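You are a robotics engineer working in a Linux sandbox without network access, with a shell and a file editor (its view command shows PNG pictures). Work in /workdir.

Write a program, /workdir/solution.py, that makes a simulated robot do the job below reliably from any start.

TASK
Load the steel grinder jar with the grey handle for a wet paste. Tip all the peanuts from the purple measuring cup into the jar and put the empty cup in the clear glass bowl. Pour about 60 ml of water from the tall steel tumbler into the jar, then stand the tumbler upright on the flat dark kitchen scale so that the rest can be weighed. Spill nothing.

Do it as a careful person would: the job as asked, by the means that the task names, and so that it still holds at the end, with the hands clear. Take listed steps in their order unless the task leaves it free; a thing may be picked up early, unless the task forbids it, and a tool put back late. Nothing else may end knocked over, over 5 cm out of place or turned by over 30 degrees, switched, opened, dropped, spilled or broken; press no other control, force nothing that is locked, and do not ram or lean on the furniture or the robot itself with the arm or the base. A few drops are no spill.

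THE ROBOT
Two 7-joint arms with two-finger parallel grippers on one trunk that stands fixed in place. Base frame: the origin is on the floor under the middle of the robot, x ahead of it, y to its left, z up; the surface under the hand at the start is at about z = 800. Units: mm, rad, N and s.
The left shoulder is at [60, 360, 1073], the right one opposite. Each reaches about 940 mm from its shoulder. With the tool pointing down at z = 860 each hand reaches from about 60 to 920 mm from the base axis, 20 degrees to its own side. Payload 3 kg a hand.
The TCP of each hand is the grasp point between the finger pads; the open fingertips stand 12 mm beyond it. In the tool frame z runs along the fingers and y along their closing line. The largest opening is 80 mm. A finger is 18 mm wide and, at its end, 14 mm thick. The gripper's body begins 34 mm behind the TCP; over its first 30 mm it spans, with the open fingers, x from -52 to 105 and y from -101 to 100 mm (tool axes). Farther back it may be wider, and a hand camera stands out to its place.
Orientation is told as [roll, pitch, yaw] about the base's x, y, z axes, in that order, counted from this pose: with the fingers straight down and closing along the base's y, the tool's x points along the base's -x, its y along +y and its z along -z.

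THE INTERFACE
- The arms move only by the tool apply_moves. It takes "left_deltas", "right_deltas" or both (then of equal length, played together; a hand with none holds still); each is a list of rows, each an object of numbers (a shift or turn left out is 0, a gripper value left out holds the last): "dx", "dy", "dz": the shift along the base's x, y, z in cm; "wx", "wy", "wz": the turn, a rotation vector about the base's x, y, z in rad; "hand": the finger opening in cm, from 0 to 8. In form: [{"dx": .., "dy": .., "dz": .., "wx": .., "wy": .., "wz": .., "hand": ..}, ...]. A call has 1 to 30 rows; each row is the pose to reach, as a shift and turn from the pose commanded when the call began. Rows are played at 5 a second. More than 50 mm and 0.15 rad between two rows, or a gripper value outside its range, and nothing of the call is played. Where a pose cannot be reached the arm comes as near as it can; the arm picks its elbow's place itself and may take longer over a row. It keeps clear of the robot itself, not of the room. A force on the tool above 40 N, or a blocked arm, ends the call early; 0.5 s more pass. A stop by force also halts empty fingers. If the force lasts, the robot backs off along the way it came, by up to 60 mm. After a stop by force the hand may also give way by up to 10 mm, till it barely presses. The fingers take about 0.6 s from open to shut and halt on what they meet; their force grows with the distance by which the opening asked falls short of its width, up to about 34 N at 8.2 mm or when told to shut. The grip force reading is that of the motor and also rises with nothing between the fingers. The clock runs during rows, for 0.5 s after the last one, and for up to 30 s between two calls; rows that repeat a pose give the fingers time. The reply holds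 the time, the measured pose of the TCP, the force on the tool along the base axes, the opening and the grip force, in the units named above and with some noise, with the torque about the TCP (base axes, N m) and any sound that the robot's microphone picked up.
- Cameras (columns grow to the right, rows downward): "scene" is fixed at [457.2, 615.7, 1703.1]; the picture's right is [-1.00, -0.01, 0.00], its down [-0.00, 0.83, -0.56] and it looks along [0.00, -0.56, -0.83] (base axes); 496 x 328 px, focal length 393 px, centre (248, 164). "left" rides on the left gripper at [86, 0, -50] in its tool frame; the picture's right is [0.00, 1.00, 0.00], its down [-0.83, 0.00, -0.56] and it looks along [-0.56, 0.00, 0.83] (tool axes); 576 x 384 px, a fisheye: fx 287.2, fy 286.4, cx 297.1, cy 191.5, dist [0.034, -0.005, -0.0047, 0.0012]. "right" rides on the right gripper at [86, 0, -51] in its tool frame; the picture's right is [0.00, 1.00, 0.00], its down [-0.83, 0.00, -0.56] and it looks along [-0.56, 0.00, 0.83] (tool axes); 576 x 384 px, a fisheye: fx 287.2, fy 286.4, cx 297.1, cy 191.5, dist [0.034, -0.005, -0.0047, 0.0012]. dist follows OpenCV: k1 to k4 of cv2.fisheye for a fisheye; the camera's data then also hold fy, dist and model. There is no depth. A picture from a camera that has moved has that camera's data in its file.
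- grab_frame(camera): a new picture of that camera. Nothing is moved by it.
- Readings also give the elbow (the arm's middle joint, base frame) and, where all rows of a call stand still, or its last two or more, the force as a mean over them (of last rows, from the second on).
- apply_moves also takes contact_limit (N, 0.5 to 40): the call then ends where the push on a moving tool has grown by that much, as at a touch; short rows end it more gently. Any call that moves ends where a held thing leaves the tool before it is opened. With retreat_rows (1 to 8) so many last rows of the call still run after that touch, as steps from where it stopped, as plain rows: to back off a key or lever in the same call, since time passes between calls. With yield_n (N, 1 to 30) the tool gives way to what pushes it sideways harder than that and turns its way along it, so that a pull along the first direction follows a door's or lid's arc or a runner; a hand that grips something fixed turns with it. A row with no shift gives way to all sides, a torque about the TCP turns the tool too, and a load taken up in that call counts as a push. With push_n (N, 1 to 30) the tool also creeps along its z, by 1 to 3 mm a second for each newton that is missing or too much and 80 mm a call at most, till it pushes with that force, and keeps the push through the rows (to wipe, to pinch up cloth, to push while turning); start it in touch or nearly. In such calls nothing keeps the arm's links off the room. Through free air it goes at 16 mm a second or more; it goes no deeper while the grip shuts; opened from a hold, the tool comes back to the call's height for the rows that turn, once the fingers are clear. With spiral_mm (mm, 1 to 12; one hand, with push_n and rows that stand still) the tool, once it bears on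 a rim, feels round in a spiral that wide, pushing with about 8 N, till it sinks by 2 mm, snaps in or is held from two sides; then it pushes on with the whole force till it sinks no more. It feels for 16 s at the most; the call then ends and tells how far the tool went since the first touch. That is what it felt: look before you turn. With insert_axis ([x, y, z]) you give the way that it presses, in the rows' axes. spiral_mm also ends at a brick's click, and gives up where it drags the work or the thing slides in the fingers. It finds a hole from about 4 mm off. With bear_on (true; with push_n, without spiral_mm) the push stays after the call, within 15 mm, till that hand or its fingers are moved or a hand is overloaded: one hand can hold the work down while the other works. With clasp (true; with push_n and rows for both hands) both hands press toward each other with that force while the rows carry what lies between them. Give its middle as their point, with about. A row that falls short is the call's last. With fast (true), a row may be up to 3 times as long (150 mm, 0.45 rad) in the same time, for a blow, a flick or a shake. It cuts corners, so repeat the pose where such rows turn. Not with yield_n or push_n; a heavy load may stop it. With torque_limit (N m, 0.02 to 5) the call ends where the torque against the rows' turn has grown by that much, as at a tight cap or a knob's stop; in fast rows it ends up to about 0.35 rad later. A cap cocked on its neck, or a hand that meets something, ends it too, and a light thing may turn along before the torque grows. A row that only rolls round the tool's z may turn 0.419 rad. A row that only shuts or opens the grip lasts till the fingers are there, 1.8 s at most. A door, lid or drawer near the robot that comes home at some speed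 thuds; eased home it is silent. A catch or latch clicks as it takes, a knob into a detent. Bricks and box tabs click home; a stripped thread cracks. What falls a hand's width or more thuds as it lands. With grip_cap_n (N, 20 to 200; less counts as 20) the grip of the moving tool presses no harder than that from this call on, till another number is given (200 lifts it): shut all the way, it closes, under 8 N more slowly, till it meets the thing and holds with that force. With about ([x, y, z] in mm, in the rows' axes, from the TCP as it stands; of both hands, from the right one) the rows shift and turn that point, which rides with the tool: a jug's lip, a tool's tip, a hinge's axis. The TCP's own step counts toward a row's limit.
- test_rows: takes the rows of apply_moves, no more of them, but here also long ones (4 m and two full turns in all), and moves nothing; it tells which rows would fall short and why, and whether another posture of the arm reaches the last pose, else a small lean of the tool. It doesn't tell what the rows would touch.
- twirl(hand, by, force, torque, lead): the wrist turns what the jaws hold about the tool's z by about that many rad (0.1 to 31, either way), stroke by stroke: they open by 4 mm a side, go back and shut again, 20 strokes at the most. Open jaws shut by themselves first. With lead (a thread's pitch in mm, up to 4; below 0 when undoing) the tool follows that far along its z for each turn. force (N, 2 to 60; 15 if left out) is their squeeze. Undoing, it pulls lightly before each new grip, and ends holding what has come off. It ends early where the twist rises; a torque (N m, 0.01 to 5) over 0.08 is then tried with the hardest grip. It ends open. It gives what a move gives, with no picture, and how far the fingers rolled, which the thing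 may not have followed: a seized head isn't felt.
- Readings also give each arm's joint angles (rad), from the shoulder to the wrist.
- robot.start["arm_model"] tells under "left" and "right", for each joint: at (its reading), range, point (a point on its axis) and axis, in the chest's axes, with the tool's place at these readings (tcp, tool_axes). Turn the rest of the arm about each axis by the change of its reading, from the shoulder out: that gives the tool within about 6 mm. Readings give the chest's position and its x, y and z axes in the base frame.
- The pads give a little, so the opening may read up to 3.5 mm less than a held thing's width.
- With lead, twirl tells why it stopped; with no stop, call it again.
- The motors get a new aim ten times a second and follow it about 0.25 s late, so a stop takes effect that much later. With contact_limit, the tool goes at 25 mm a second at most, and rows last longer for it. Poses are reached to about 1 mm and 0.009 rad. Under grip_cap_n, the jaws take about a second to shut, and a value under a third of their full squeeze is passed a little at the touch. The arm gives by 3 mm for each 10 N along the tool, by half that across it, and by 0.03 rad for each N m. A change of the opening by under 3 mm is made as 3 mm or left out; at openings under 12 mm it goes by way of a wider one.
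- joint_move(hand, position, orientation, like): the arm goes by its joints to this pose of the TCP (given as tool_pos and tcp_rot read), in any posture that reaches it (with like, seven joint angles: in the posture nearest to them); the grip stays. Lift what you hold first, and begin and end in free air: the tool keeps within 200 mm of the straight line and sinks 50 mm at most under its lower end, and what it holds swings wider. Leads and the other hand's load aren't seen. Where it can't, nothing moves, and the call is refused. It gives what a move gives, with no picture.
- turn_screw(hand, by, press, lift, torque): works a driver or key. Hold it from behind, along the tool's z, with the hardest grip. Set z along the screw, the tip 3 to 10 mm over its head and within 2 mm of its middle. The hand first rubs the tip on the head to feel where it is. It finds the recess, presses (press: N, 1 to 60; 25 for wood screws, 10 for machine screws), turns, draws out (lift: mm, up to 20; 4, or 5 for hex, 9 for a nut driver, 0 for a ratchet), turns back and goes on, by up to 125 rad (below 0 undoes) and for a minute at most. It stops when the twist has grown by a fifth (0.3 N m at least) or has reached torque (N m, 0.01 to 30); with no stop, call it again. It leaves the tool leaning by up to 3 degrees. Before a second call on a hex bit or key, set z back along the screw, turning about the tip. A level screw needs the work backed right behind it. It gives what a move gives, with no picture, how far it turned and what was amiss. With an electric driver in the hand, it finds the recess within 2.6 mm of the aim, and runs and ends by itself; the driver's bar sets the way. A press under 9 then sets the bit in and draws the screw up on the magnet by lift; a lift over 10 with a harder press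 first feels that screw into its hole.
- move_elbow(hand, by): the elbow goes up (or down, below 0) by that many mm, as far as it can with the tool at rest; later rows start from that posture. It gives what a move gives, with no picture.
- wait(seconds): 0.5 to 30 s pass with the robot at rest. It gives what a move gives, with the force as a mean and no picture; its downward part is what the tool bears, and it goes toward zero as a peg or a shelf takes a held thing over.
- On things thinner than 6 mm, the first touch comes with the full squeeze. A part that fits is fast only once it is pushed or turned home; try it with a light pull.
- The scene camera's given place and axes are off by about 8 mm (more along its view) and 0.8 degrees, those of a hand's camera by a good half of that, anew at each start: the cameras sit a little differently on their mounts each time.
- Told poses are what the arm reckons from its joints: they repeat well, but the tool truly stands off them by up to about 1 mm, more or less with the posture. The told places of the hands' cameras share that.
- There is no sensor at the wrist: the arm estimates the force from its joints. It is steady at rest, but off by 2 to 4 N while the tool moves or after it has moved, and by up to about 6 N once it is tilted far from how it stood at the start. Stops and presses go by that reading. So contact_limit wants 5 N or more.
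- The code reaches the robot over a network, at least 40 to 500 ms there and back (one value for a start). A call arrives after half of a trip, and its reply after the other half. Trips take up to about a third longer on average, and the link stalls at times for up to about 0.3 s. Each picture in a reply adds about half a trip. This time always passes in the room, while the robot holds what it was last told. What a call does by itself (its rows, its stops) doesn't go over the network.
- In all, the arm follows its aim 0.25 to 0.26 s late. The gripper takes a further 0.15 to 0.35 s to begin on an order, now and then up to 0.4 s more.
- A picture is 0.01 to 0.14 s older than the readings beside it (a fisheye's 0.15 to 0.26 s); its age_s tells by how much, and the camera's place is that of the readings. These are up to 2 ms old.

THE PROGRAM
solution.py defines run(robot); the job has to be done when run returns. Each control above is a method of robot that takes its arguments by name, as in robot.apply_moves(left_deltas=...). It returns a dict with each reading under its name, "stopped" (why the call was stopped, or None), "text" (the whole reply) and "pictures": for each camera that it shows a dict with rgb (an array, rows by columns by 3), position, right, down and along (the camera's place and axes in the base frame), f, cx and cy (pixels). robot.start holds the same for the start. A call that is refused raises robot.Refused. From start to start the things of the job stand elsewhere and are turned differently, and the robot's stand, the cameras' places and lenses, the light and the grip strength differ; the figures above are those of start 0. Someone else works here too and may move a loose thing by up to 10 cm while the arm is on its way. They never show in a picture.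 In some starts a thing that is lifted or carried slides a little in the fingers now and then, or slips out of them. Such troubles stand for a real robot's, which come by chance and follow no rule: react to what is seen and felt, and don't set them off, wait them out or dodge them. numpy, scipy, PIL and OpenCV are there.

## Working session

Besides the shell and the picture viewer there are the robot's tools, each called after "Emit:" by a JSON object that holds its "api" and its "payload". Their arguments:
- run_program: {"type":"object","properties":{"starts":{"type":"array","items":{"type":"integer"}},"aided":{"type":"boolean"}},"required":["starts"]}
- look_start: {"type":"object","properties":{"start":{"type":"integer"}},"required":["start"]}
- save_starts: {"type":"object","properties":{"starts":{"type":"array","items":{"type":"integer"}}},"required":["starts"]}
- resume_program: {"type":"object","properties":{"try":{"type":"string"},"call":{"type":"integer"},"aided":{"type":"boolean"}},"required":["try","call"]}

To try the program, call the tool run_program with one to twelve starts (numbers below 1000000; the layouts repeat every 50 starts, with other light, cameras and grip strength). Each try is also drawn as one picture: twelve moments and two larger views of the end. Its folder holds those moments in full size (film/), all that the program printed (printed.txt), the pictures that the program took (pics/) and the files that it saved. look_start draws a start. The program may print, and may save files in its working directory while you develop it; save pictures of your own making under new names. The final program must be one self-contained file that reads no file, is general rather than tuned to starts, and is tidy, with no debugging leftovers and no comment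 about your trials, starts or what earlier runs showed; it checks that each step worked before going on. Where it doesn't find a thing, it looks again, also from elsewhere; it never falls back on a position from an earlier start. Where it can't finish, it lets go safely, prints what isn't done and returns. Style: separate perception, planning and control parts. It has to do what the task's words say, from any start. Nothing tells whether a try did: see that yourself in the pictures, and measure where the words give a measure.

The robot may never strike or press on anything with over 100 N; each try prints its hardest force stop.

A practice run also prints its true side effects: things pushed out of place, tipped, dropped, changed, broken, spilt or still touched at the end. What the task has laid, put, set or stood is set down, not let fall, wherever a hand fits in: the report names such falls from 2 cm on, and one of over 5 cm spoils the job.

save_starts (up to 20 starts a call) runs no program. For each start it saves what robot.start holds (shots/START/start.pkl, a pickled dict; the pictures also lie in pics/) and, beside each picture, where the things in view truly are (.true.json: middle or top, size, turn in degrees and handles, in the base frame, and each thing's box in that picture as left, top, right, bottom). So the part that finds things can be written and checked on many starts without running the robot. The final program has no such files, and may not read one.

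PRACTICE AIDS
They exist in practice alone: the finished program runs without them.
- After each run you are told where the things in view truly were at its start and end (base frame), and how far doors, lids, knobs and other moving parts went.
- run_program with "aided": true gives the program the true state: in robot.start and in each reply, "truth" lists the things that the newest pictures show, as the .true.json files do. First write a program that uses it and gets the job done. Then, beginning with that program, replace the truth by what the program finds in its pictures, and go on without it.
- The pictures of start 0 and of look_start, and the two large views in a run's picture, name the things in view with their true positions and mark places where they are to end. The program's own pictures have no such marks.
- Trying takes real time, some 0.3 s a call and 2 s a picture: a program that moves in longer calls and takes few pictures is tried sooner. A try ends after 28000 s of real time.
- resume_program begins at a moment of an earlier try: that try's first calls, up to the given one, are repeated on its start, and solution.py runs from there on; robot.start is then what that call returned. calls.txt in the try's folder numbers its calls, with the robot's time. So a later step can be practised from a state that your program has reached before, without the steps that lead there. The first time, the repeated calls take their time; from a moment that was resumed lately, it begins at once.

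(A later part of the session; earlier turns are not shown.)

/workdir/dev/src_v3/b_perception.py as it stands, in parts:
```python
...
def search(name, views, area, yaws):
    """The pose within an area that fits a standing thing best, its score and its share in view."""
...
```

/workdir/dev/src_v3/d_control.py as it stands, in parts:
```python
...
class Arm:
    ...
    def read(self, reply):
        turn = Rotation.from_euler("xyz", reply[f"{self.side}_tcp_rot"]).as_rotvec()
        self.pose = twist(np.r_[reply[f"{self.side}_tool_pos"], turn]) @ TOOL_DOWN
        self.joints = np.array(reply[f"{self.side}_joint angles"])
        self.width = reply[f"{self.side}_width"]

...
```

Emit:
{"api": "run_program", "payload": {"starts": [20,21,22,23,24,25,26,27,28,29]}}

```text
start 20: the program ran to its end; ended at 307 s after 125 calls; force stops 0; side effects: none; picture: runs/046_start20/film.png
truly, at the start (base frame, mm): measuring cup middle [377.0, -187.0, 817.0], turned 149.0 degrees; grinder jar middle [759.0, 132.0, 856.0], turned 162.0 degrees; glass mixing bowl middle [366.0, -486.0, 844.0], turned -117.0 degrees; water tumbler middle [482.0, 46.0, 848.0], turned -134.0 degrees; kitchen scale pan top [428.0, 300.0, 818.0], turned -90.0 degrees; lid latch middle [828.0, 110.0, 904.0], slid to 0.0 (shut 0.0, open 9.0); jar spindle middle [737.0, 139.0, 831.0], turned to -0.0 degrees (shut 0.0, open 360.0); grinder jar lid middle [645.0, 335.0, 823.0], turned -90.0 degrees; kitchen scale middle [410.0, 300.0, 809.0], turned -90.0 degrees; kitchen scale tare button middle [324.0, 245.0, 819.0], slid to -0.0 (shut 0.0, open 2.0)
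truly, at the end (base frame, mm): measuring cup middle [382.0, -485.0, 825.0], turned -28.0 degrees; grinder jar middle [759.0, 132.0, 856.0], turned 162.0 degrees; glass mixing bowl middle [366.0, -486.0, 844.0], turned -117.0 degrees; water tumbler middle [428.0, 297.0, 866.0], turned -118.0 degrees; kitchen scale pan top [428.0, 300.0, 818.0], turned -90.0 degrees
truly, parts that move: lid latch slides from 0 (shut) to 9 (open) mm: 0 at the start, 0 to 0 on the way, 0 at the end; jar spindle turns from 0 (shut) to 360 (open) degrees: -0 at the start, -0.1 to -0 on the way, -0.1 at the end; kitchen scale tare button slides from 0 (shut) to 2 (open) mm: -0 at the start, -0 to -0 on the way, -0 at the end; pulse button slides from 0 (shut) to 4 (open) mm: -0 at the start, -0 to -0 on the way, -0 at the end; drive coupler turns from 0 (shut) to 360 (open) degrees: -0 at the start, -0 to -0 on the way, -0 at the end; speed dial turns from 0 (shut) to 135 (open) degrees: 0 at the start, 0 to 0 on the way, 0 at the end
Poured 57 ml of water.
The job is done.

start 21: the program ran to its end; ended at 231 s after 99 calls; force stops 0; side effects: none; picture: runs/046_start21/film.png
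truly, at the start (base frame, mm): measuring cup middle [329.0, 57.0, 817.0], turned -148.0 degrees; grinder jar middle [532.0, 114.0, 856.0], turned -94.0 degrees; glass mixing bowl middle [293.0, -136.0, 844.0], turned -9.0 degrees; water tumbler middle [612.0, 274.0, 848.0], turned -90.0 degrees; kitchen scale pan top [378.0, 350.0, 818.0], turned -90.0 degrees; lid latch middle [538.0, 187.0, 904.0], slid to 0.0 (shut 0.0, open 9.0); coconut slice middle [629.0, -89.0, 811.0], turned -102.0 degrees; tablespoon middle [621.0, -145.0, 809.0], turned -101.0 degrees; coconut slice middle [624.0, -78.0, 806.0], turned -101.0 degrees; coconut slice middle [640.0, -90.0, 808.0], turned -101.0 degrees; jar spindle middle [531.0, 91.0, 831.0], turned to -0.0 degrees (shut 0.0, open 360.0); grinder jar lid middle [595.0, 385.0, 823.0], turned -90.0 degrees; pulse button middle [740.0, 481.0, 874.0], slid to -0.0 (shut 0.0, open 4.0); steel bowl middle [565.0, 550.0, 828.0], turned -90.0 degrees; drive coupler middle [840.0, 520.0, 954.0], turned to -0.0 degrees (shut 0.0, open 360.0); speed dial middle [735.0, 535.0, 868.0], turned to 0.0 degrees (shut 0.0, open 135.0)
truly, at the end (base frame, mm): measuring cup middle [311.0, -132.0, 825.0], turned -21.0 degrees; grinder jar middle [532.0, 114.0, 856.0], turned -94.0 degrees; glass mixing bowl middle [293.0, -136.0, 844.0], turned -9.0 degrees; water tumbler middle [380.0, 349.0, 866.0], turned -30.0 degrees; kitchen scale pan top [378.0, 350.0, 818.0], turned -90.0 degrees
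truly, parts that move: lid latch slides from 0 (shut) to 9 (open) mm: 0 at the start, 0 to 0 on the way, 0 at the end; jar spindle turns from 0 (shut) to 360 (open) degrees: -0 at the start, -0 to -0 on the way, 0 at the end; pulse button slides from 0 (shut) to 4 (open) mm: -0 at the start, -0 to -0 on the way, -0 at the end; drive coupler turns from 0 (shut) to 360 (open) degrees: -0 at the start, -0 to -0 on the way, -0 at the end; speed dial turns from 0 (shut) to 135 (open) degrees: 0 at the start, 0 to 0 on the way, 0 at the end; kitchen scale tare button slides from 0 (shut) to 2 (open) mm: -0 at the start, -0 to -0 on the way, -0 at the end
Poured 57 ml of water.
The job is done.

start 22: the program ran to its end; ended at 390 s after 184 calls; force stops 0; side effects: none; picture: runs/046_start22/film.png
truly, at the start (base frame, mm): measuring cup middle [481.0, -66.0, 817.0], turned 146.0 degrees; grinder jar middle [722.0, 33.0, 856.0], turned 19.0 degrees; glass mixing bowl middle [294.0, -256.0, 844.0], turned 180.0 degrees; water tumbler middle [290.0, -19.0, 848.0], turned 14.0 degrees; kitchen scale pan top [378.0, 300.0, 818.0], turned -90.0 degrees; lid latch middle [653.0, 10.0, 904.0], slid to 0.0 (shut 0.0, open 9.0); grinder jar lid middle [595.0, 335.0, 823.0], turned -90.0 degrees; jar spindle middle [744.0, 40.0, 831.0], turned to -0.0 degrees (shut 0.0, open 360.0); pulse button middle [740.0, 431.0, 874.0], slid to -0.0 (shut 0.0, open 4.0); kitchen scale middle [360.0, 300.0, 809.0], turned -90.0 degrees; drive coupler middle [840.0, 470.0, 954.0], turned to -0.0 degrees (shut 0.0, open 360.0)
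truly, at the end (base frame, mm): measuring cup middle [287.0, -238.0, 826.0], turned 76.0 degrees; grinder jar middle [722.0, 33.0, 856.0], turned 19.0 degrees; glass mixing bowl middle [294.0, -256.0, 844.0], turned 179.0 degrees; water tumbler middle [290.0, -19.0, 848.0], turned 14.0 degrees; kitchen scale pan top [378.0, 300.0, 818.0], turned -90.0 degrees; dough ball middle [555.0, -460.0, 816.0]; tablespoon middle [621.0, -195.0, 809.0], turned -101.0 degrees; coconut slice middle [629.0, -139.0, 811.0], turned -102.0 degrees; coconut slice middle [624.0, -128.0, 806.0], turned -101.0 degrees; dough ball middle [549.0, -536.0, 816.0]; coconut slice middle [640.0, -139.0, 808.0], turned -101.0 degrees; small steel plate middle [575.0, -500.0, 809.0], turned -90.0 degrees
truly, parts that move: lid latch slides from 0 (shut) to 9 (open) mm: 0 at the start, 0 to 0 on the way, 0 at the end; jar spindle turns from 0 (shut) to 360 (open) degrees: -0 at the start, -0 to -0 on the way, 0 at the end; pulse button slides from 0 (shut) to 4 (open) mm: -0 at the start, -0 to -0 on the way, -0 at the end; drive coupler turns from 0 (shut) to 360 (open) degrees: -0 at the start, -0 to -0 on the way, -0 at the end; speed dial turns from 0 (shut) to 135 (open) degrees: 0 at the start, 0 to 0 on the way, 0 at the end; kitchen scale tare button slides from 0 (shut) to 2 (open) mm: -0 at the start, -0 to -0 on the way, -0 at the end
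Trying anew: the left arm was stopped.
The cup has slipped out of the fingers.
Trying anew: not all of the peanuts have come out.
Trying anew: the cup has slid.
Trying anew: the left arm fell short of its aim.
Trying anew: the left arm fell short of its aim.
Trying anew: the left arm fell short of its aim.
Trying anew: the left arm fell short of its aim.
Trying anew: the left arm fell short of its aim.
Trying anew: the left arm fell short of its aim.
Trying anew: the left arm fell short of its aim.
Trying anew: the left arm fell short of its aim.
Trying anew: the left arm fell short of its aim.
Trying anew: the left arm fell short of its aim.
Trying anew: the left arm fell short of its aim.
Trying anew: the left arm fell short of its aim.
Trying anew: the left arm fell short of its aim.
Trying anew: the left arm fell short of its aim.
Trying anew: the left arm fell short of its aim.
Trying anew: the left arm fell short of its aim.
Trying anew: the left arm fell short of its aim.
Trying anew: the left arm fell short of its aim.
Trying anew: the left arm fell short of its aim.
Trying anew: the left arm fell short of its aim.
Trying anew: the left arm fell short of its aim.
Trying anew: the left arm fell short of its aim.
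Trying anew: the left arm fell short of its aim.
Trying anew: the left arm fell short of its aim.
Trying anew: the left arm fell short of its aim.
Trying anew: the left arm fell short of its aim.
Trying anew: the left arm fell short of its aim.
Trying anew: the left arm fell short of its aim.
Trying anew: the left arm fell short of its aim.
Trying anew: the left arm fell short of its aim.
Trying anew: the left arm fell short of its aim.
Trying anew: the left arm fell short of its aim.
Trying anew: the left arm fell short of its aim.
Trying anew: the left arm fell short of its aim.
Trying anew: the left arm fell short of its aim.
Trying anew: the left arm fell short of its aim.
Trying anew: the left arm fell short of its aim.
Trying anew: the left arm fell short of its aim.
Trying anew: the left arm fell short of its aim.
Trying anew: the left arm fell short of its aim.
Trying anew: the left arm fell short of its aim.
Trying anew: the left arm fell short of its aim.
Stopping: too many setbacks.
Could not take the hand clear: the left arm fell short of its aim.
Not done: pouring the water into the jar; standing the tumbler on the scale.

start 23: the program ran to its end; ended at 302 s after 126 calls; force stops 0; side effects: none; picture: runs/046_start23/film.png
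truly, at the start (base frame, mm): measuring cup middle [466.0, -222.0, 817.0], turned -85.0 degrees; grinder jar middle [753.0, 112.0, 856.0], turned 125.0 degrees; glass mixing bowl middle [388.0, -461.0, 844.0], turned 177.0 degrees; water tumbler middle [502.0, 120.0, 848.0], turned 65.0 degrees; kitchen scale pan top [428.0, 350.0, 818.0], turned -90.0 degrees; grinder jar lid middle [645.0, 385.0, 823.0], turned -90.0 degrees
truly, at the end (base frame, mm): measuring cup middle [403.0, -451.0, 826.0], turned -3.0 degrees; grinder jar middle [753.0, 112.0, 856.0], turned 125.0 degrees; glass mixing bowl middle [388.0, -461.0, 844.0], turned 177.0 degrees; water tumbler middle [427.0, 348.0, 866.0], turned 80.0 degrees; kitchen scale pan top [428.0, 350.0, 818.0], turned -90.0 degrees
truly, parts that move: lid latch slides from 0 (shut) to 9 (open) mm: 0 at the start, 0 to 0 on the way, 0 at the end; jar spindle turns from 0 (shut) to 360 (open) degrees: -0 at the start, -0 to -0 on the way, 0 at the end; pulse button slides from 0 (shut) to 4 (open) mm: -0 at the start, -0 to -0 on the way, -0 at the end; kitchen scale tare button slides from 0 (shut) to 2 (open) mm: -0 at the start, -0 to -0 on the way, -0 at the end; speed dial turns from 0 (shut) to 135 (open) degrees: 0 at the start, 0 to 0 on the way, 0 at the end
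Poured 58 ml of water.
The job is done.

start 24: the program ran to its end; ended at 402 s after 130 calls; force stops 0; side effects: none; picture: runs/046_start24/film.png
truly, at the start (base frame, mm): measuring cup middle [513.0, -384.0, 817.0], turned -100.0 degrees; grinder jar middle [663.0, 37.0, 856.0], turned -164.0 degrees; glass mixing bowl middle [302.0, -353.0, 844.0], turned 111.0 degrees; water tumbler middle [488.0, -132.0, 848.0], turned -7.0 degrees; kitchen scale pan top [378.0, 250.0, 818.0], turned -90.0 degrees; lid latch middle [733.0, 57.0, 904.0], slid to 0.0 (shut 0.0, open 9.0); drive coupler middle [840.0, 420.0, 954.0], turned to -0.0 degrees (shut 0.0, open 360.0); pulse button middle [740.0, 381.0, 874.0], slid to -0.0 (shut 0.0, open 4.0); grinder jar lid middle [595.0, 285.0, 823.0], turned -90.0 degrees; jar spindle middle [641.0, 31.0, 831.0], turned to -0.0 degrees (shut 0.0, open 360.0); speed dial middle [735.0, 435.0, 868.0], turned to 0.0 degrees (shut 0.0, open 135.0)
truly, at the end (base frame, mm): measuring cup middle [304.0, -337.0, 824.0], turned 111.0 degrees; grinder jar middle [663.0, 37.0, 856.0], turned -164.0 degrees; glass mixing bowl middle [302.0, -353.0, 844.0], turned 111.0 degrees; water tumbler middle [368.0, 250.0, 866.0], turned 98.0 degrees; kitchen scale pan top [378.0, 250.0, 818.0], turned -90.0 degrees
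truly, parts that move: lid latch slides from 0 (shut) to 9 (open) mm: 0 at the start, 0 to 0 on the way, 0 at the end; drive coupler turns from 0 (shut) to 360 (open) degrees: -0 at the start, -0 to -0 on the way, -0 at the end; pulse button slides from 0 (shut) to 4 (open) mm: -0 at the start, -0 to -0 on the way, -0 at the end; jar spindle turns from 0 (shut) to 360 (open) degrees: -0 at the start, -0 to -0 on the way, 0 at the end; speed dial turns from 0 (shut) to 135 (open) degrees: 0 at the start, 0 to 0 on the way, 0 at the end; kitchen scale tare button slides from 0 (shut) to 2 (open) mm: -0 at the start, -0 to -0 on the way, -0 at the end
Trying anew: the left arm fell short of its aim.
Poured 59 ml of water.
The job is done.

start 25: the program ran to its end; ended at 219 s after 96 calls; force stops 0; side effects: none; picture: runs/046_start25/film.png
truly, at the start (base frame, mm): measuring cup middle [348.0, 19.0, 817.0], turned -97.0 degrees; grinder jar middle [683.0, 189.0, 856.0], turned 171.0 degrees; glass mixing bowl middle [392.0, -322.0, 844.0], turned -66.0 degrees; water tumbler middle [515.0, -7.0, 848.0], turned -65.0 degrees; kitchen scale pan top [428.0, 350.0, 818.0], turned -90.0 degrees; grinder jar lid middle [645.0, 385.0, 823.0], turned -90.0 degrees; lid latch middle [755.0, 177.0, 904.0], slid to 0.0 (shut 0.0, open 9.0); pulse button middle [790.0, 481.0, 874.0], slid to -0.0 (shut 0.0, open 4.0); drive coupler middle [890.0, 520.0, 954.0], turned to -0.0 degrees (shut 0.0, open 360.0)
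truly, at the end (base frame, mm): measuring cup middle [377.0, -321.0, 824.0], turned -156.0 degrees; grinder jar middle [683.0, 189.0, 856.0], turned 171.0 degrees; glass mixing bowl middle [392.0, -322.0, 844.0], turned -66.0 degrees; water tumbler middle [430.0, 348.0, 866.0], turned -20.0 degrees; kitchen scale pan top [428.0, 350.0, 818.0], turned -90.0 degrees
truly, parts that move: lid latch slides from 0 (shut) to 9 (open) mm: 0 at the start, 0 to 0 on the way, 0 at the end; pulse button slides from 0 (shut) to 4 (open) mm: -0 at the start, -0 to -0 on the way, -0 at the end; drive coupler turns from 0 (shut) to 360 (open) degrees: -0 at the start, -0 to -0 on the way, -0 at the end; jar spindle turns from 0 (shut) to 360 (open) degrees: -0 at the start, -0 to -0 on the way, 0 at the end; kitchen scale tare button slides from 0 (shut) to 2 (open) mm: -0 at the start, -0 to -0 on the way, -0 at the end; speed dial turns from 0 (shut) to 135 (open) degrees: 0 at the start, 0 to 0 on the way, 0 at the end
Poured 59 ml of water.
The job is done.

start 26: the program ran to its end; ended at 566 s after 204 calls; force stops 0; side effects: none; picture: runs/046_start26/film.png
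truly, at the start (base frame, mm): measuring cup middle [331.0, 157.0, 817.0], turned 121.0 degrees; grinder jar middle [787.0, 53.0, 856.0], turned -172.0 degrees; glass mixing bowl middle [375.0, -253.0, 844.0], turned 180.0 degrees; water tumbler middle [453.0, -2.0, 848.0], turned -140.0 degrees; kitchen scale pan top [428.0, 350.0, 818.0], turned -90.0 degrees; grinder jar lid middle [645.0, 385.0, 823.0], turned -90.0 degrees; pulse button middle [790.0, 481.0, 874.0], slid to -0.0 (shut 0.0, open 4.0)
truly, at the end (base frame, mm): measuring cup middle [370.0, -238.0, 824.0], turned 135.0 degrees; grinder jar middle [787.0, 53.0, 856.0], turned -172.0 degrees; glass mixing bowl middle [375.0, -253.0, 844.0], turned 180.0 degrees; water tumbler middle [430.0, 349.0, 866.0], turned -125.0 degrees; kitchen scale pan top [428.0, 350.0, 818.0], turned -90.0 degrees
truly, parts that move: pulse button slides from 0 (shut) to 4 (open) mm: -0 at the start, -0 to -0 on the way, -0 at the end; lid latch slides from 0 (shut) to 9 (open) mm: 0 at the start, 0 to 0 on the way, 0 at the end; jar spindle turns from 0 (shut) to 360 (open) degrees: -0 at the start, -0.1 to -0 on the way, -0.1 at the end; kitchen scale tare button slides from 0 (shut) to 2 (open) mm: -0 at the start, -0 to -0 on the way, -0 at the end; speed dial turns from 0 (shut) to 135 (open) degrees: 0 at the start, 0 to 0 on the way, 0 at the end
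Trying anew: not all of the peanuts have come out.
Trying anew: not all of the peanuts have come out.
Trying anew: not all of the peanuts have come out.
Trying anew: not all of the peanuts have come out.
Poured 60 ml of water.
The job is done.

start 27: the program ran to its end; ended at 259 s after 98 calls; force stops 0; side effects: none; picture: runs/046_start27/film.png
truly, at the start (base frame, mm): measuring cup middle [406.0, -102.0, 817.0], turned -72.0 degrees; grinder jar middle [782.0, 41.0, 856.0], turned 162.0 degrees; glass mixing bowl middle [346.0, -298.0, 844.0], turned -92.0 degrees; water tumbler middle [556.0, -18.0, 848.0], turned -150.0 degrees; kitchen scale pan top [428.0, 250.0, 818.0], turned -90.0 degrees; grinder jar lid middle [645.0, 285.0, 823.0], turned -90.0 degrees; pulse button middle [790.0, 381.0, 874.0], slid to -0.0 (shut 0.0, open 4.0); kitchen scale middle [410.0, 250.0, 809.0], turned -90.0 degrees; lid latch middle [851.0, 18.0, 904.0], slid to 0.0 (shut 0.0, open 9.0); jar spindle middle [760.0, 48.0, 831.0], turned to -0.0 degrees (shut 0.0, open 360.0)
truly, at the end (base frame, mm): measuring cup middle [339.0, -281.0, 826.0], turned 76.0 degrees; grinder jar middle [782.0, 41.0, 856.0], turned 162.0 degrees; glass mixing bowl middle [346.0, -298.0, 844.0], turned -92.0 degrees; water tumbler middle [422.0, 249.0, 866.0], turned -120.0 degrees; kitchen scale pan top [428.0, 250.0, 818.0], turned -90.0 degrees
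truly, parts that move: pulse button slides from 0 (shut) to 4 (open) mm: -0 at the start, -0 to -0 on the way, -0 at the end; lid latch slides from 0 (shut) to 9 (open) mm: 0 at the start, 0 to 0 on the way, 0 at the end; jar spindle turns from 0 (shut) to 360 (open) degrees: -0 at the start, -0 to -0 on the way, -0 at the end; kitchen scale tare button slides from 0 (shut) to 2 (open) mm: -0 at the start, -0 to -0 on the way, -0 at the end; drive coupler turns from 0 (shut) to 360 (open) degrees: -0 at the start, -0 to -0 on the way, -0 at the end; speed dial turns from 0 (shut) to 135 (open) degrees: 0 at the start, 0 to 0 on the way, 0 at the end
Poured 58 ml of water.
The job is done.

start 28: the program ran to its end; ended at 232 s after 99 calls; force stops 0; side effects: none; picture: runs/046_start28/film.png
truly, at the start (base frame, mm): measuring cup middle [431.0, -6.0, 817.0], turned 43.0 degrees; grinder jar middle [684.0, 8.0, 856.0], turned 0.0 degrees; glass mixing bowl middle [341.0, -457.0, 844.0], turned -114.0 degrees; water tumbler middle [669.0, 209.0, 848.0], turned 58.0 degrees; kitchen scale pan top [378.0, 300.0, 818.0], turned -90.0 degrees; lid latch middle [611.0, 8.0, 904.0], slid to 0.0 (shut 0.0, open 9.0); tablespoon middle [621.0, -195.0, 809.0], turned -101.0 degrees; coconut slice middle [629.0, -139.0, 811.0], turned -102.0 degrees; coconut slice middle [640.0, -139.0, 808.0], turned -101.0 degrees; coconut slice middle [624.0, -128.0, 806.0], turned -101.0 degrees; grinder jar lid middle [595.0, 335.0, 823.0], turned -90.0 degrees; kitchen scale middle [360.0, 300.0, 809.0], turned -90.0 degrees; dough ball middle [555.0, -460.0, 816.0]; pulse button middle [740.0, 431.0, 874.0], slid to -0.0 (shut 0.0, open 4.0)
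truly, at the end (base frame, mm): measuring cup middle [354.0, -468.0, 825.0], turned -7.0 degrees; grinder jar middle [684.0, 8.0, 856.0], turned 0.0 degrees; glass mixing bowl middle [341.0, -457.0, 844.0], turned -114.0 degrees; water tumbler middle [380.0, 300.0, 866.0], turned 119.0 degrees; kitchen scale pan top [378.0, 300.0, 818.0], turned -90.0 degrees
truly, parts that move: lid latch slides from 0 (shut) to 9 (open) mm: 0 at the start, 0 to 0 on the way, 0 at the end; pulse button slides from 0 (shut) to 4 (open) mm: -0 at the start, -0 to -0 on the way, -0 at the end; jar spindle turns from 0 (shut) to 360 (open) degrees: -0 at the start, -0 to -0 on the way, 0 at the end; drive coupler turns from 0 (shut) to 360 (open) degrees: -0 at the start, -0 to -0 on the way, -0 at the end; speed dial turns from 0 (shut) to 135 (open) degrees: 0 at the start, 0 to 0 on the way, 0 at the end; kitchen scale tare button slides from 0 (shut) to 2 (open) mm: -0 at the start, -0 to -0 on the way, -0 at the end
Poured 60 ml of water.
The job is done.

start 29: the program ran to its end; ended at 269 s after 74 calls; force stops 0; side effects: none; picture: runs/046_start29/film.png
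truly, at the start (base frame, mm): measuring cup middle [457.0, 20.0, 817.0], turned 161.0 degrees; grinder jar middle [716.0, 190.0, 856.0], turned 97.0 degrees; glass mixing bowl middle [382.0, -342.0, 844.0], turned -11.0 degrees; water tumbler middle [610.0, 26.0, 848.0], turned -59.0 degrees; kitchen scale pan top [428.0, 350.0, 818.0], turned -90.0 degrees; lid latch middle [723.0, 118.0, 904.0], slid to 0.0 (shut 0.0, open 9.0)
truly, at the end (base frame, mm): measuring cup middle [686.0, 170.0, 894.0], turned -107.0 degrees; grinder jar middle [716.0, 190.0, 856.0], turned 96.0 degrees; glass mixing bowl middle [382.0, -342.0, 844.0], turned -11.0 degrees; water tumbler middle [610.0, 26.0, 848.0], turned -59.0 degrees; kitchen scale pan top [428.0, 350.0, 818.0], turned -90.0 degrees
truly, parts that move: lid latch slides from 0 (shut) to 9 (open) mm: 0 at the start, 0 to 0 on the way, 0 at the end; jar spindle turns from 0 (shut) to 360 (open) degrees: -0 at the start, -0 to -0 on the way, -0 at the end; pulse button slides from 0 (shut) to 4 (open) mm: -0 at the start, -0 to -0 on the way, -0 at the end; kitchen scale tare button slides from 0 (shut) to 2 (open) mm: -0 at the start, -0 to -0 on the way, -0 at the end; speed dial turns from 0 (shut) to 135 (open) degrees: 0 at the start, 0 to 0 on the way, 0 at the end; drive coupler turns from 0 (shut) to 360 (open) degrees: -0 at the start, -0 to -0 on the way, -0 at the end
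Trying anew: the left arm was stopped.
The cup has slipped out of the fingers.
Trying anew: the cup has slid.
Trying anew: the pour was stopped.
The cup has slipped out of the fingers.
Stopping: found no safe way to handle the cup.
Not done: tipping the peanuts into the jar; putting the cup in the bowl; pouring the water into the jar; standing the tumbler on the scale.
```

```bash
cd /workdir/runs; sed -n 28,100p 046_start22/calls.txt | cut -c1-200 | tr '\n' ';'; echo; echo; sed -n 28,80p 046_start29/calls.txt | cut -c1-200 | tr '\n' ';'; ls 046_start29/pics | tr '\n' ' '; cat ../dev/sheet.py
```

```text
28 78.3 s wait;29 78.4 s grab_frame;30 79.9 s apply_moves;31 82.7 s apply_moves;32 84.9 s apply_moves;33 87.0 s apply_moves;34 88.7 s wait;35 90.5 s apply_moves;36 92.3 s apply_moves;37 94.5 s apply_moves;38 95.9 s wait;39 96.0 s grab_frame;40 98.3 s apply_moves;41 116.7 s apply_moves;42 123.4 s joint_move;43 125.2 s apply_moves;44 126.5 s wait;45 126.7 s grab_frame;46 128.7 s apply_moves;47 130.0 s wait;48 130.1 s grab_frame;49 131.7 s apply_moves;50 134.5 s apply_moves;51 136.7 s apply_moves;52 139.7 s apply_moves;53 152.5 s apply_moves;54 157.3 s apply_moves;55 162.2 s apply_moves;56 163.5 s wait;57 163.8 s grab_frame;58 168.0 s apply_moves;59 172.1 s apply_moves;60 173.4 s wait;61 173.6 s grab_frame;62 180.1 s apply_moves;63 186.2 s apply_moves;64 190.9 s apply_moves;65 195.5 s apply_moves;66 196.9 s wait;67 197.0 s grab_frame;68 198.7 s wait;69 200.2 s apply_moves;70 209.3 s apply_moves;71 210.7 s wait;72 210.8 s grab_frame;73 215.0 s apply_moves;74 219.0 s apply_moves;75 220.3 s wait;76 220.4 s grab_frame;77 227.0 s apply_moves;78 233.0 s apply_moves;79 237.7 s apply_moves;80 242.4 s apply_moves;81 243.8 s wait;82 243.9 s grab_frame;83 245.2 s apply_moves;84 250.7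 s apply_moves;85 252.0 s wait;86 252.2 s grab_frame;87 254.0 s wait;88 255.2 s apply_moves;89 257.2 s apply_moves;90 258.5 s wait;91 258.6 s grab_frame;92 261.2 s apply_moves;93 262.6 s wait;94 262.7 s grab_frame;95 264.6 s apply_moves;96 266.8 s apply_moves;97 268.2 s apply_moves;98 270.7 s apply_moves;99 272.0 s wait;100 272.1 s grab_frame;

28 87.2 s wait;29 87.7 s grab_frame;30 89.7 s apply_moves;31 92.8 s apply_moves;32 95.1 s apply_moves;33 96.9 s apply_moves;34 98.9 s wait;35 101.6 s apply_moves;36 103.5 s apply_moves;37 106.1 s apply_moves;38 107.7 s wait;39 108.2 s grab_frame;40 111.0 s apply_moves;41 143.1 s apply_moves;42 144.5 s joint_move;43 146.6 s apply_moves;44 148.3 s wait;45 148.7 s grab_frame;46 151.2 s apply_moves;47 152.8 s wait;48 153.3 s grab_frame;49 155.3 s apply_moves;50 158.4 s apply_moves;51 160.7 s apply_moves;52 164.0 s apply_moves;53 177.2 s apply_moves;54 178.8 s wait;55 179.3 s grab_frame;56 181.5 s wait;57 183.1 s apply_moves;58 194.1 s apply_moves;59 195.8 s wait;60 196.2 s grab_frame;61 200.5 s apply_moves;62 202.1 s wait;63 202.6 s grab_frame;64 209.2 s apply_moves;65 215.2 s apply_moves;66 217.2 s wait;67 223.9 s apply_moves;68 226.0 s apply_moves;69 228.6 s apply_moves;70 230.2 s wait;71 230.7 s grab_frame;72 233.4 s apply_moves;73 265.6 s apply_moves;74 269.1 s joint_move;000_left.json 000_left.png 000_right.json 000_right.png 000_scene.json 000_scene.png 005_right.json 005_right.png 009_right.json 009_right.png 013_right.json 013_right.png 019_left.json 019_left.png 024_left.json 024_left.png 028_left.json 028_left.png 035_left.json 035_left.png 039_left.json 039_left.png 052_left.json 052_left.png 059_left.json 059_left.png 063_left.json 063_left.png 072_left.json 072_left.png 078_left.json 078_left.png 081_left.json 081_left.png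 091_left.json 091_left.png "all hand-camera pictures of a try after the survey"
import sys,glob,cv2,numpy as np,os
d=glob.glob(f'/workdir/runs/{sys.argv[1]}')[0]
fs=[f for f in sorted(glob.glob(d+'/pics/*.png')) if not os.path.basename(f).startswith('000')][6:]
if len(sys.argv)>2: fs=[f for f in fs if os.path.basename(f)[:3] in sys.argv[2:]]
n=4 if len(fs)>9 else 3 if len(fs)>4 else 2
w=1600//n if n>2 else 760;h=w*2//3
ims=[]
for f in fs:
    im=cv2.resize(cv2.imread(f),(w,h),interpolation=cv2.INTER_AREA if w<576 else cv2.INTER_CUBIC);cv2.putText(im,os.path.basename(f)[:-4],(2,14),0,.5,(0,255,255),1);ims.append(im)
while len(ims)%n: ims.append(ims[0]*0)
cv2.imwrite('/tmp/m1.png',np.vstack([np.hstack(ims[i:i+n]) for i in range(0,len(ims),n)]))
```

View /workdir/runs/046_start22/film.png

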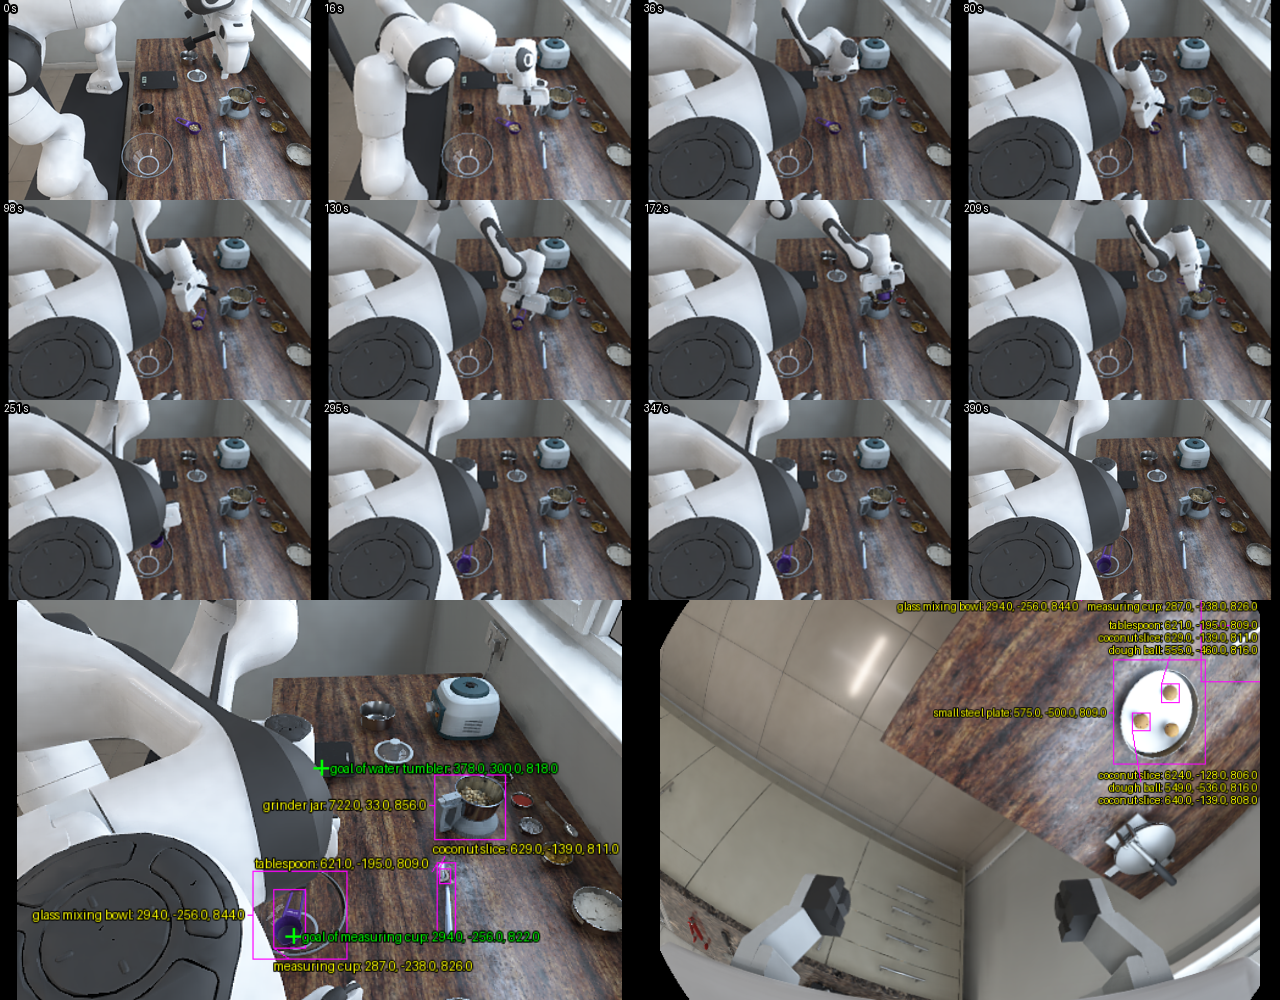

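View /workdir/runs/046_start29/film.png

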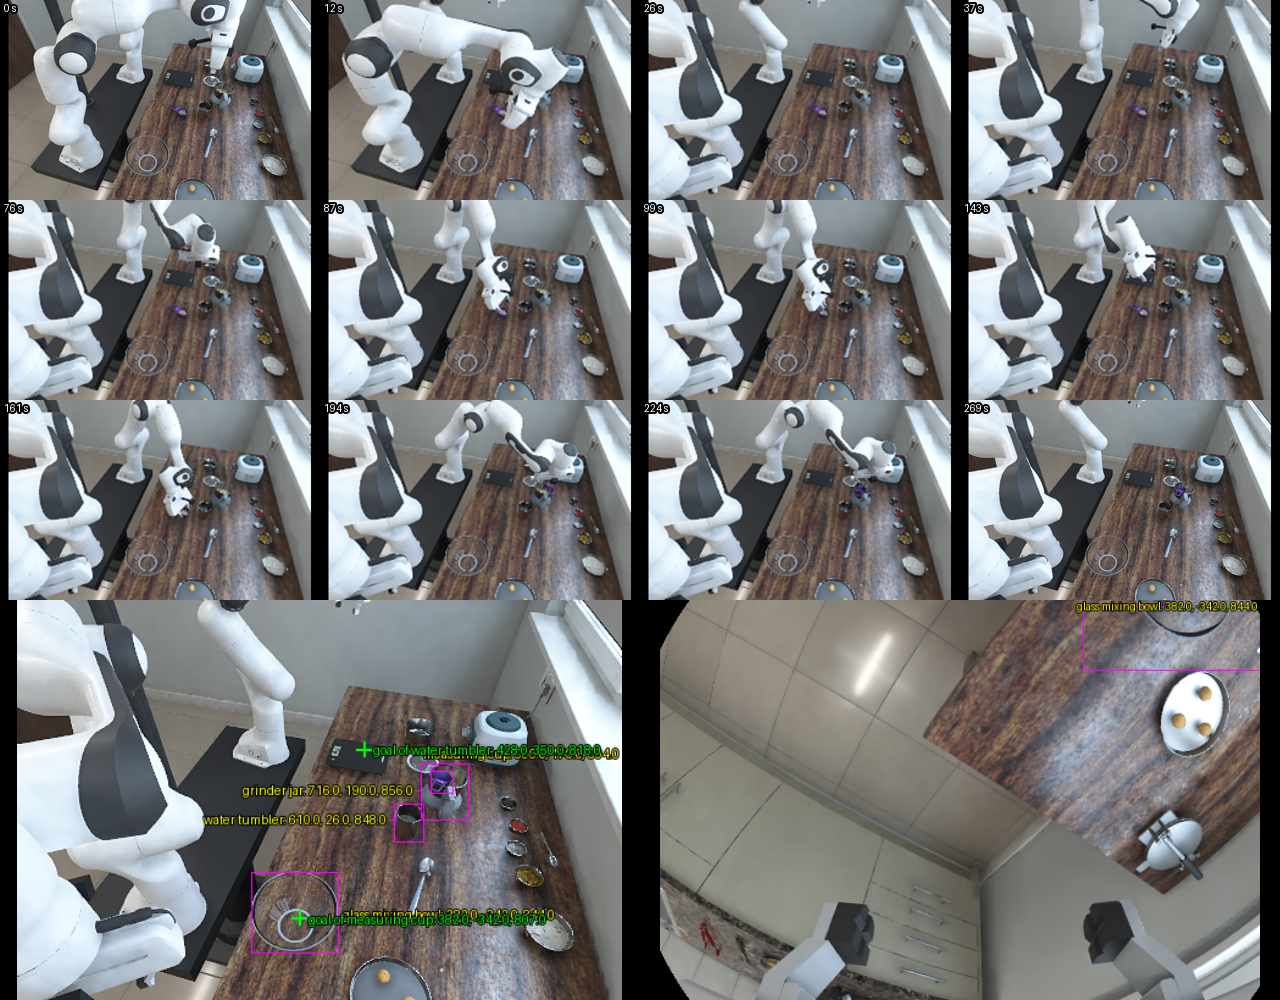

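```bash
cd /workdir/dev; python3 sheet.py 046_start29; cp /tmp/m1.png /tmp/m2.png; python3 sheet.py 046_start22
```

```text
(no output)
```

View /tmp/m2.png

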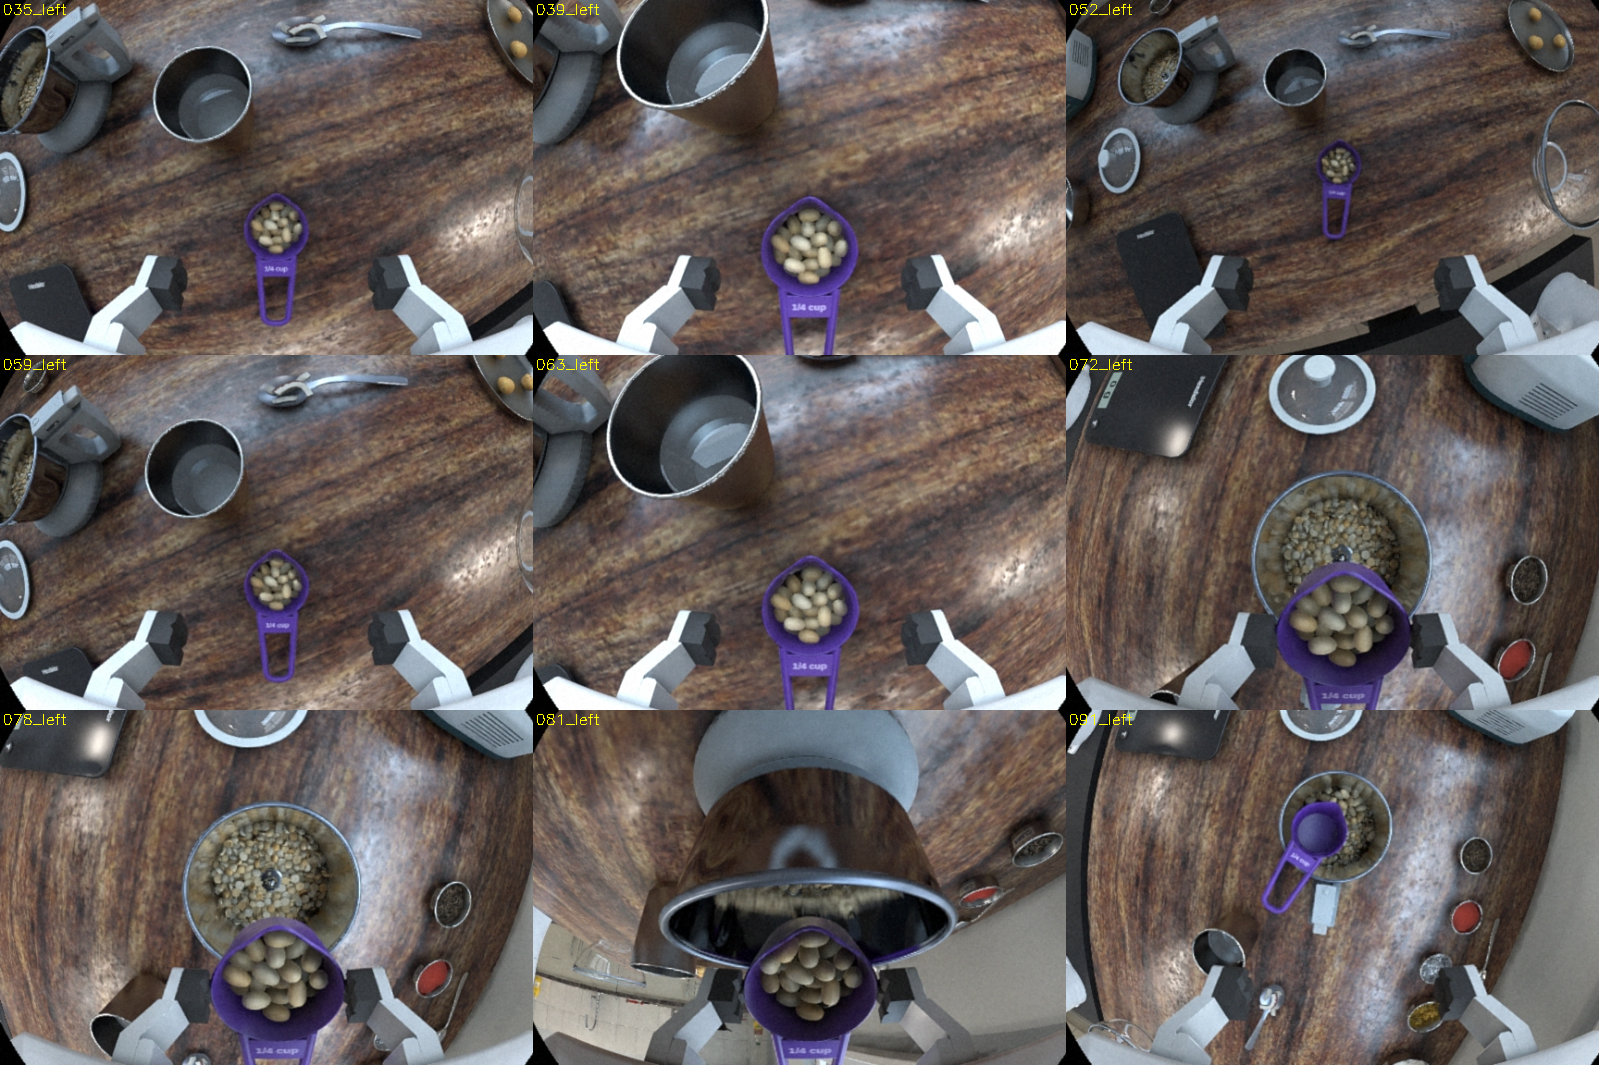

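View /tmp/m1.png

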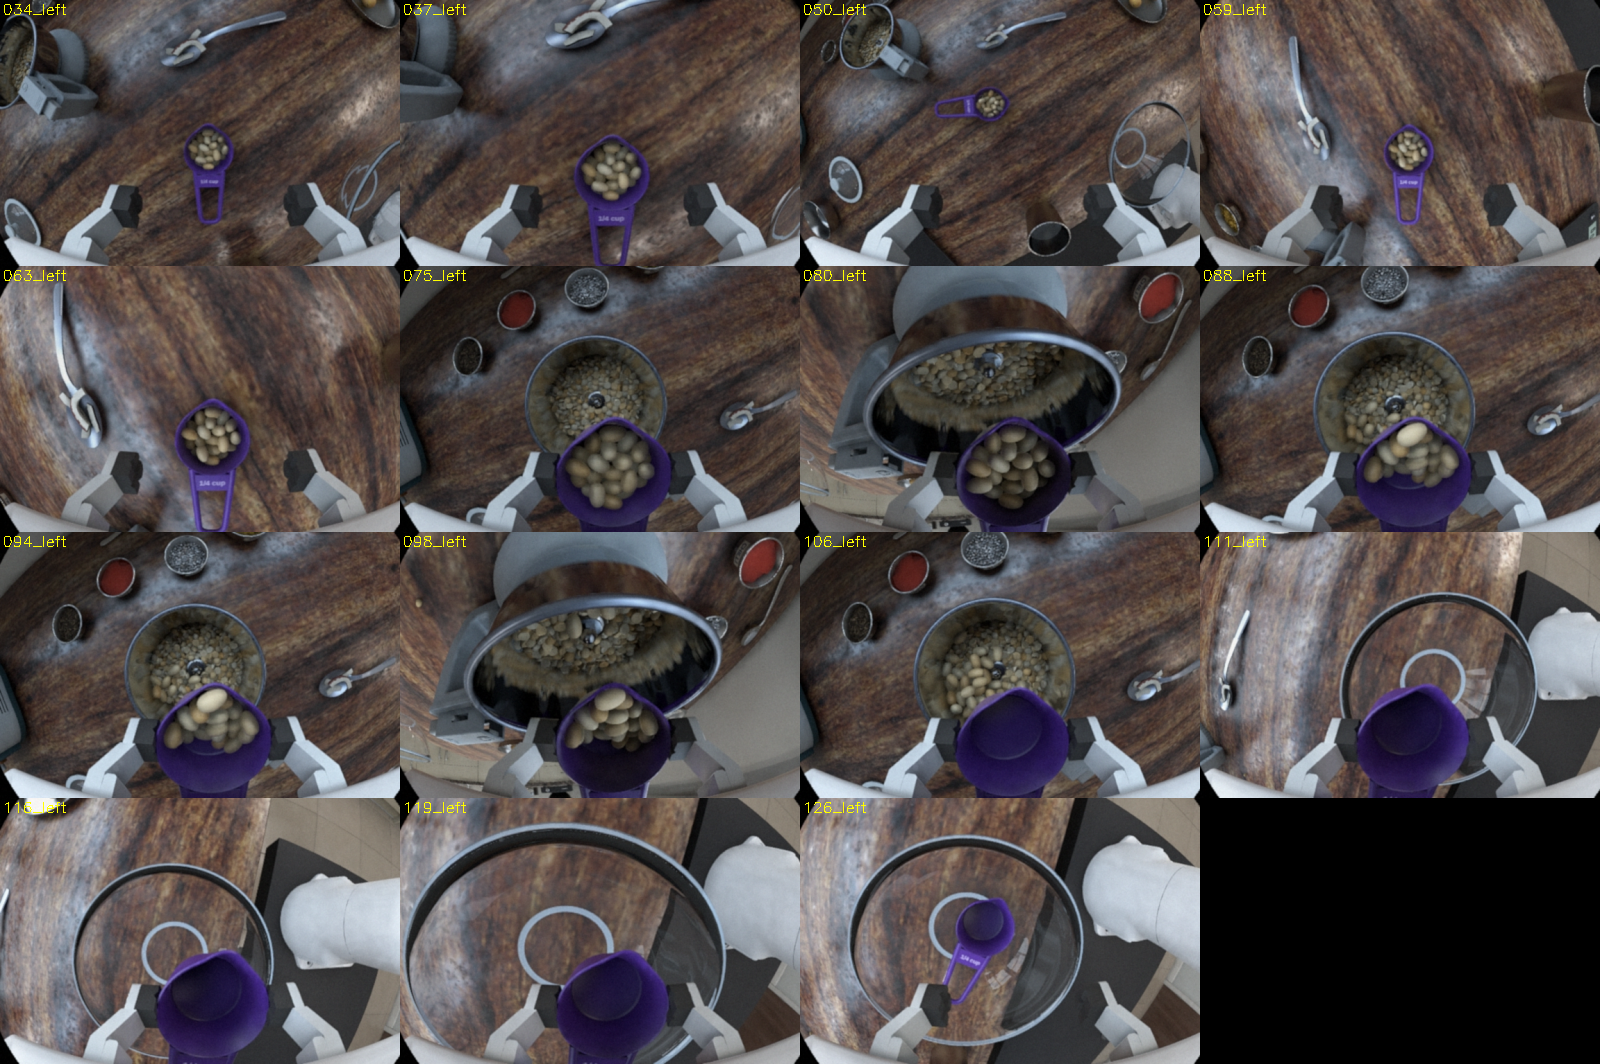

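```bash
cd /workdir/dev; python3 - <<'E'
import glob,cv2,numpy as np,os
fs=[f for f in sorted(glob.glob('/workdir/runs/046_start26/pics/*.png')) if not os.path.basename(f).startswith('000')][6:]
print(len(fs));ims=[]
for f in fs[:36]:
    im=cv2.resize((255*(cv2.imread(f)[174:384,160:430]/255.)**.75).astype(np.uint8),(180,140),interpolation=cv2.INTER_AREA);cv2.putText(im,os.path.basename(f)[:-4],(2,14),0,.4,(0,255,255),1);ims.append(im)
while len(ims)%9: ims.append(ims[0]*0)
cv2.imwrite('/tmp/m1.png',np.vstack([np.hstack(ims[i:i+9]) for i in range(0,len(ims),9)]))
E
cat > t65.py <<'E'
import glob,re,numpy as np
n=0
for d in sorted(glob.glob('/workdir/runs/0*')):
    if d.split('/')[-1]<'020': continue
    try: L=open(d+'/log.txt').read().split('\n')
    except: continue
    moves=[];n+=1
    for l in L:
        m=re.match(r"\s*\S+   (\S+) ",l)
        if m:
            moves.append(m.group(1).split('<')[0] if not m.group(1).startswith('tilt') else 'tilt')
            if 'slip' in l or 'left the' in l or 'leaves' in l: print(d[-12:],'OUT',m.group(1),l[-70:])
        m=re.search(r"held_pose \['(\w+)'\].*rel <(\S+) (\S+) (\S+) yaw (\S+) tilt (\S+)>",l)
        if m:
            r=np.array(m.groups()[1:],float)
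            if np.linalg.norm(r[:3])>4.5 and 'rise' not in moves[-1:]: print(d[-12:],m.group(1),r,list(dict.fromkeys(moves[-4:])))
            moves=[]
print(n)
E
python3 t65.py
```

```text
39
/020_start17 OUT pick_up<pick_up e held thing left the tool; the commanded pose is now the measured one
/021_start69 cup [ 3.6  2.7  1.  -5.7 -7.4] ['tilt', 'pour_peanuts']
/022_start51 OUT pick_up e held thing left the tool; the commanded pose is now the measured one
/022_start51 cup [ 2.3 -4.2  0.1 -4.8 -9.1] ['tilt', 'pour_peanuts']
/022_start56 cup [-2.4  4.7 -5.5 -6.   9.5] ['tilt']
/022_start56 cup [  4.2  -3.3   4.7   2.6 -10.1] ['recover', 'finish', 'put_back']
025_start157 OUT travel e held thing left the tool; the commanded pose is now the measured one
/025_start51 OUT pick_up e held thing left the tool; the commanded pose is now the measured one
026_start105 cup [ 5.1  0.5 -0.8 -2.3 -6.8] ['tilt']
s/026_start6 OUT pick_up<pick_up e held thing left the tool; the commanded pose is now the measured one
027_start157 cup [-2.8 -4.  -1.8  5.5  6.7] ['set_opening', 'pick_up', 'travel']
027_start200 OUT pick_up e held thing left the tool; the commanded pose is now the measured one
027_start202 OUT pick_up e held thing left the tool; the commanded pose is now the measured one
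027_start205 OUT travel  left the tool; the commanded pose is now the measured one heard: thud
027_start208 OUT pick_up e held thing left the tool; the commanded pose is now the measured one
027_start209 OUT pick_up e held thing left the tool; the commanded pose is now the measured one
027_start209 OUT pick_up e held thing left the tool; the commanded pose is now the measured one
028_start258 tumbler [ 4.1 -2.1  0.6 -0.   0. ] ['feel', 'set_opening', 'pick_up', 'travel']
030_start200 cup [ 4.5 -0.2  1.4 -1.5 -6.4] ['tilt']
030_start200 cup [-4.4  3.9  1.7 -4.8  8.9] ['travel']
030_start201 OUT pick_up<pick_up e held thing left the tool; the commanded pose is now the measured one
030_start201 cup [ 5.3  0.5  3.7  6.4 -7.7] ['tilt', 'pour_peanuts']
030_start201 cup [ 2.8 -2.7  3.  -0.7 -6.9] ['tilt', 'pour_peanuts']
030_start209 cup [  6.1  -0.1 -10.8  -0.4  -9.7] ['feel', 'set_opening', 'pick_up', 'travel']
030_start209 cup [ 4.4  2.1  0.1  0.6 -6.2] ['tilt']
030_start209 OUT tilt<pour_peanuts  left the tool; the commanded pose is now the measured one heard: thud
036_start210 cup [ 2.9  3.6  2.3  1.9 -7.9] ['tilt', 'stroke']
036_start252 cup [ 4.9 -2.1  0.3  7.1 -5.6] ['tilt']
041_start201 cup [ 4.3  2.9 -2.3  3.4 -7.4] ['tilt']
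90
```

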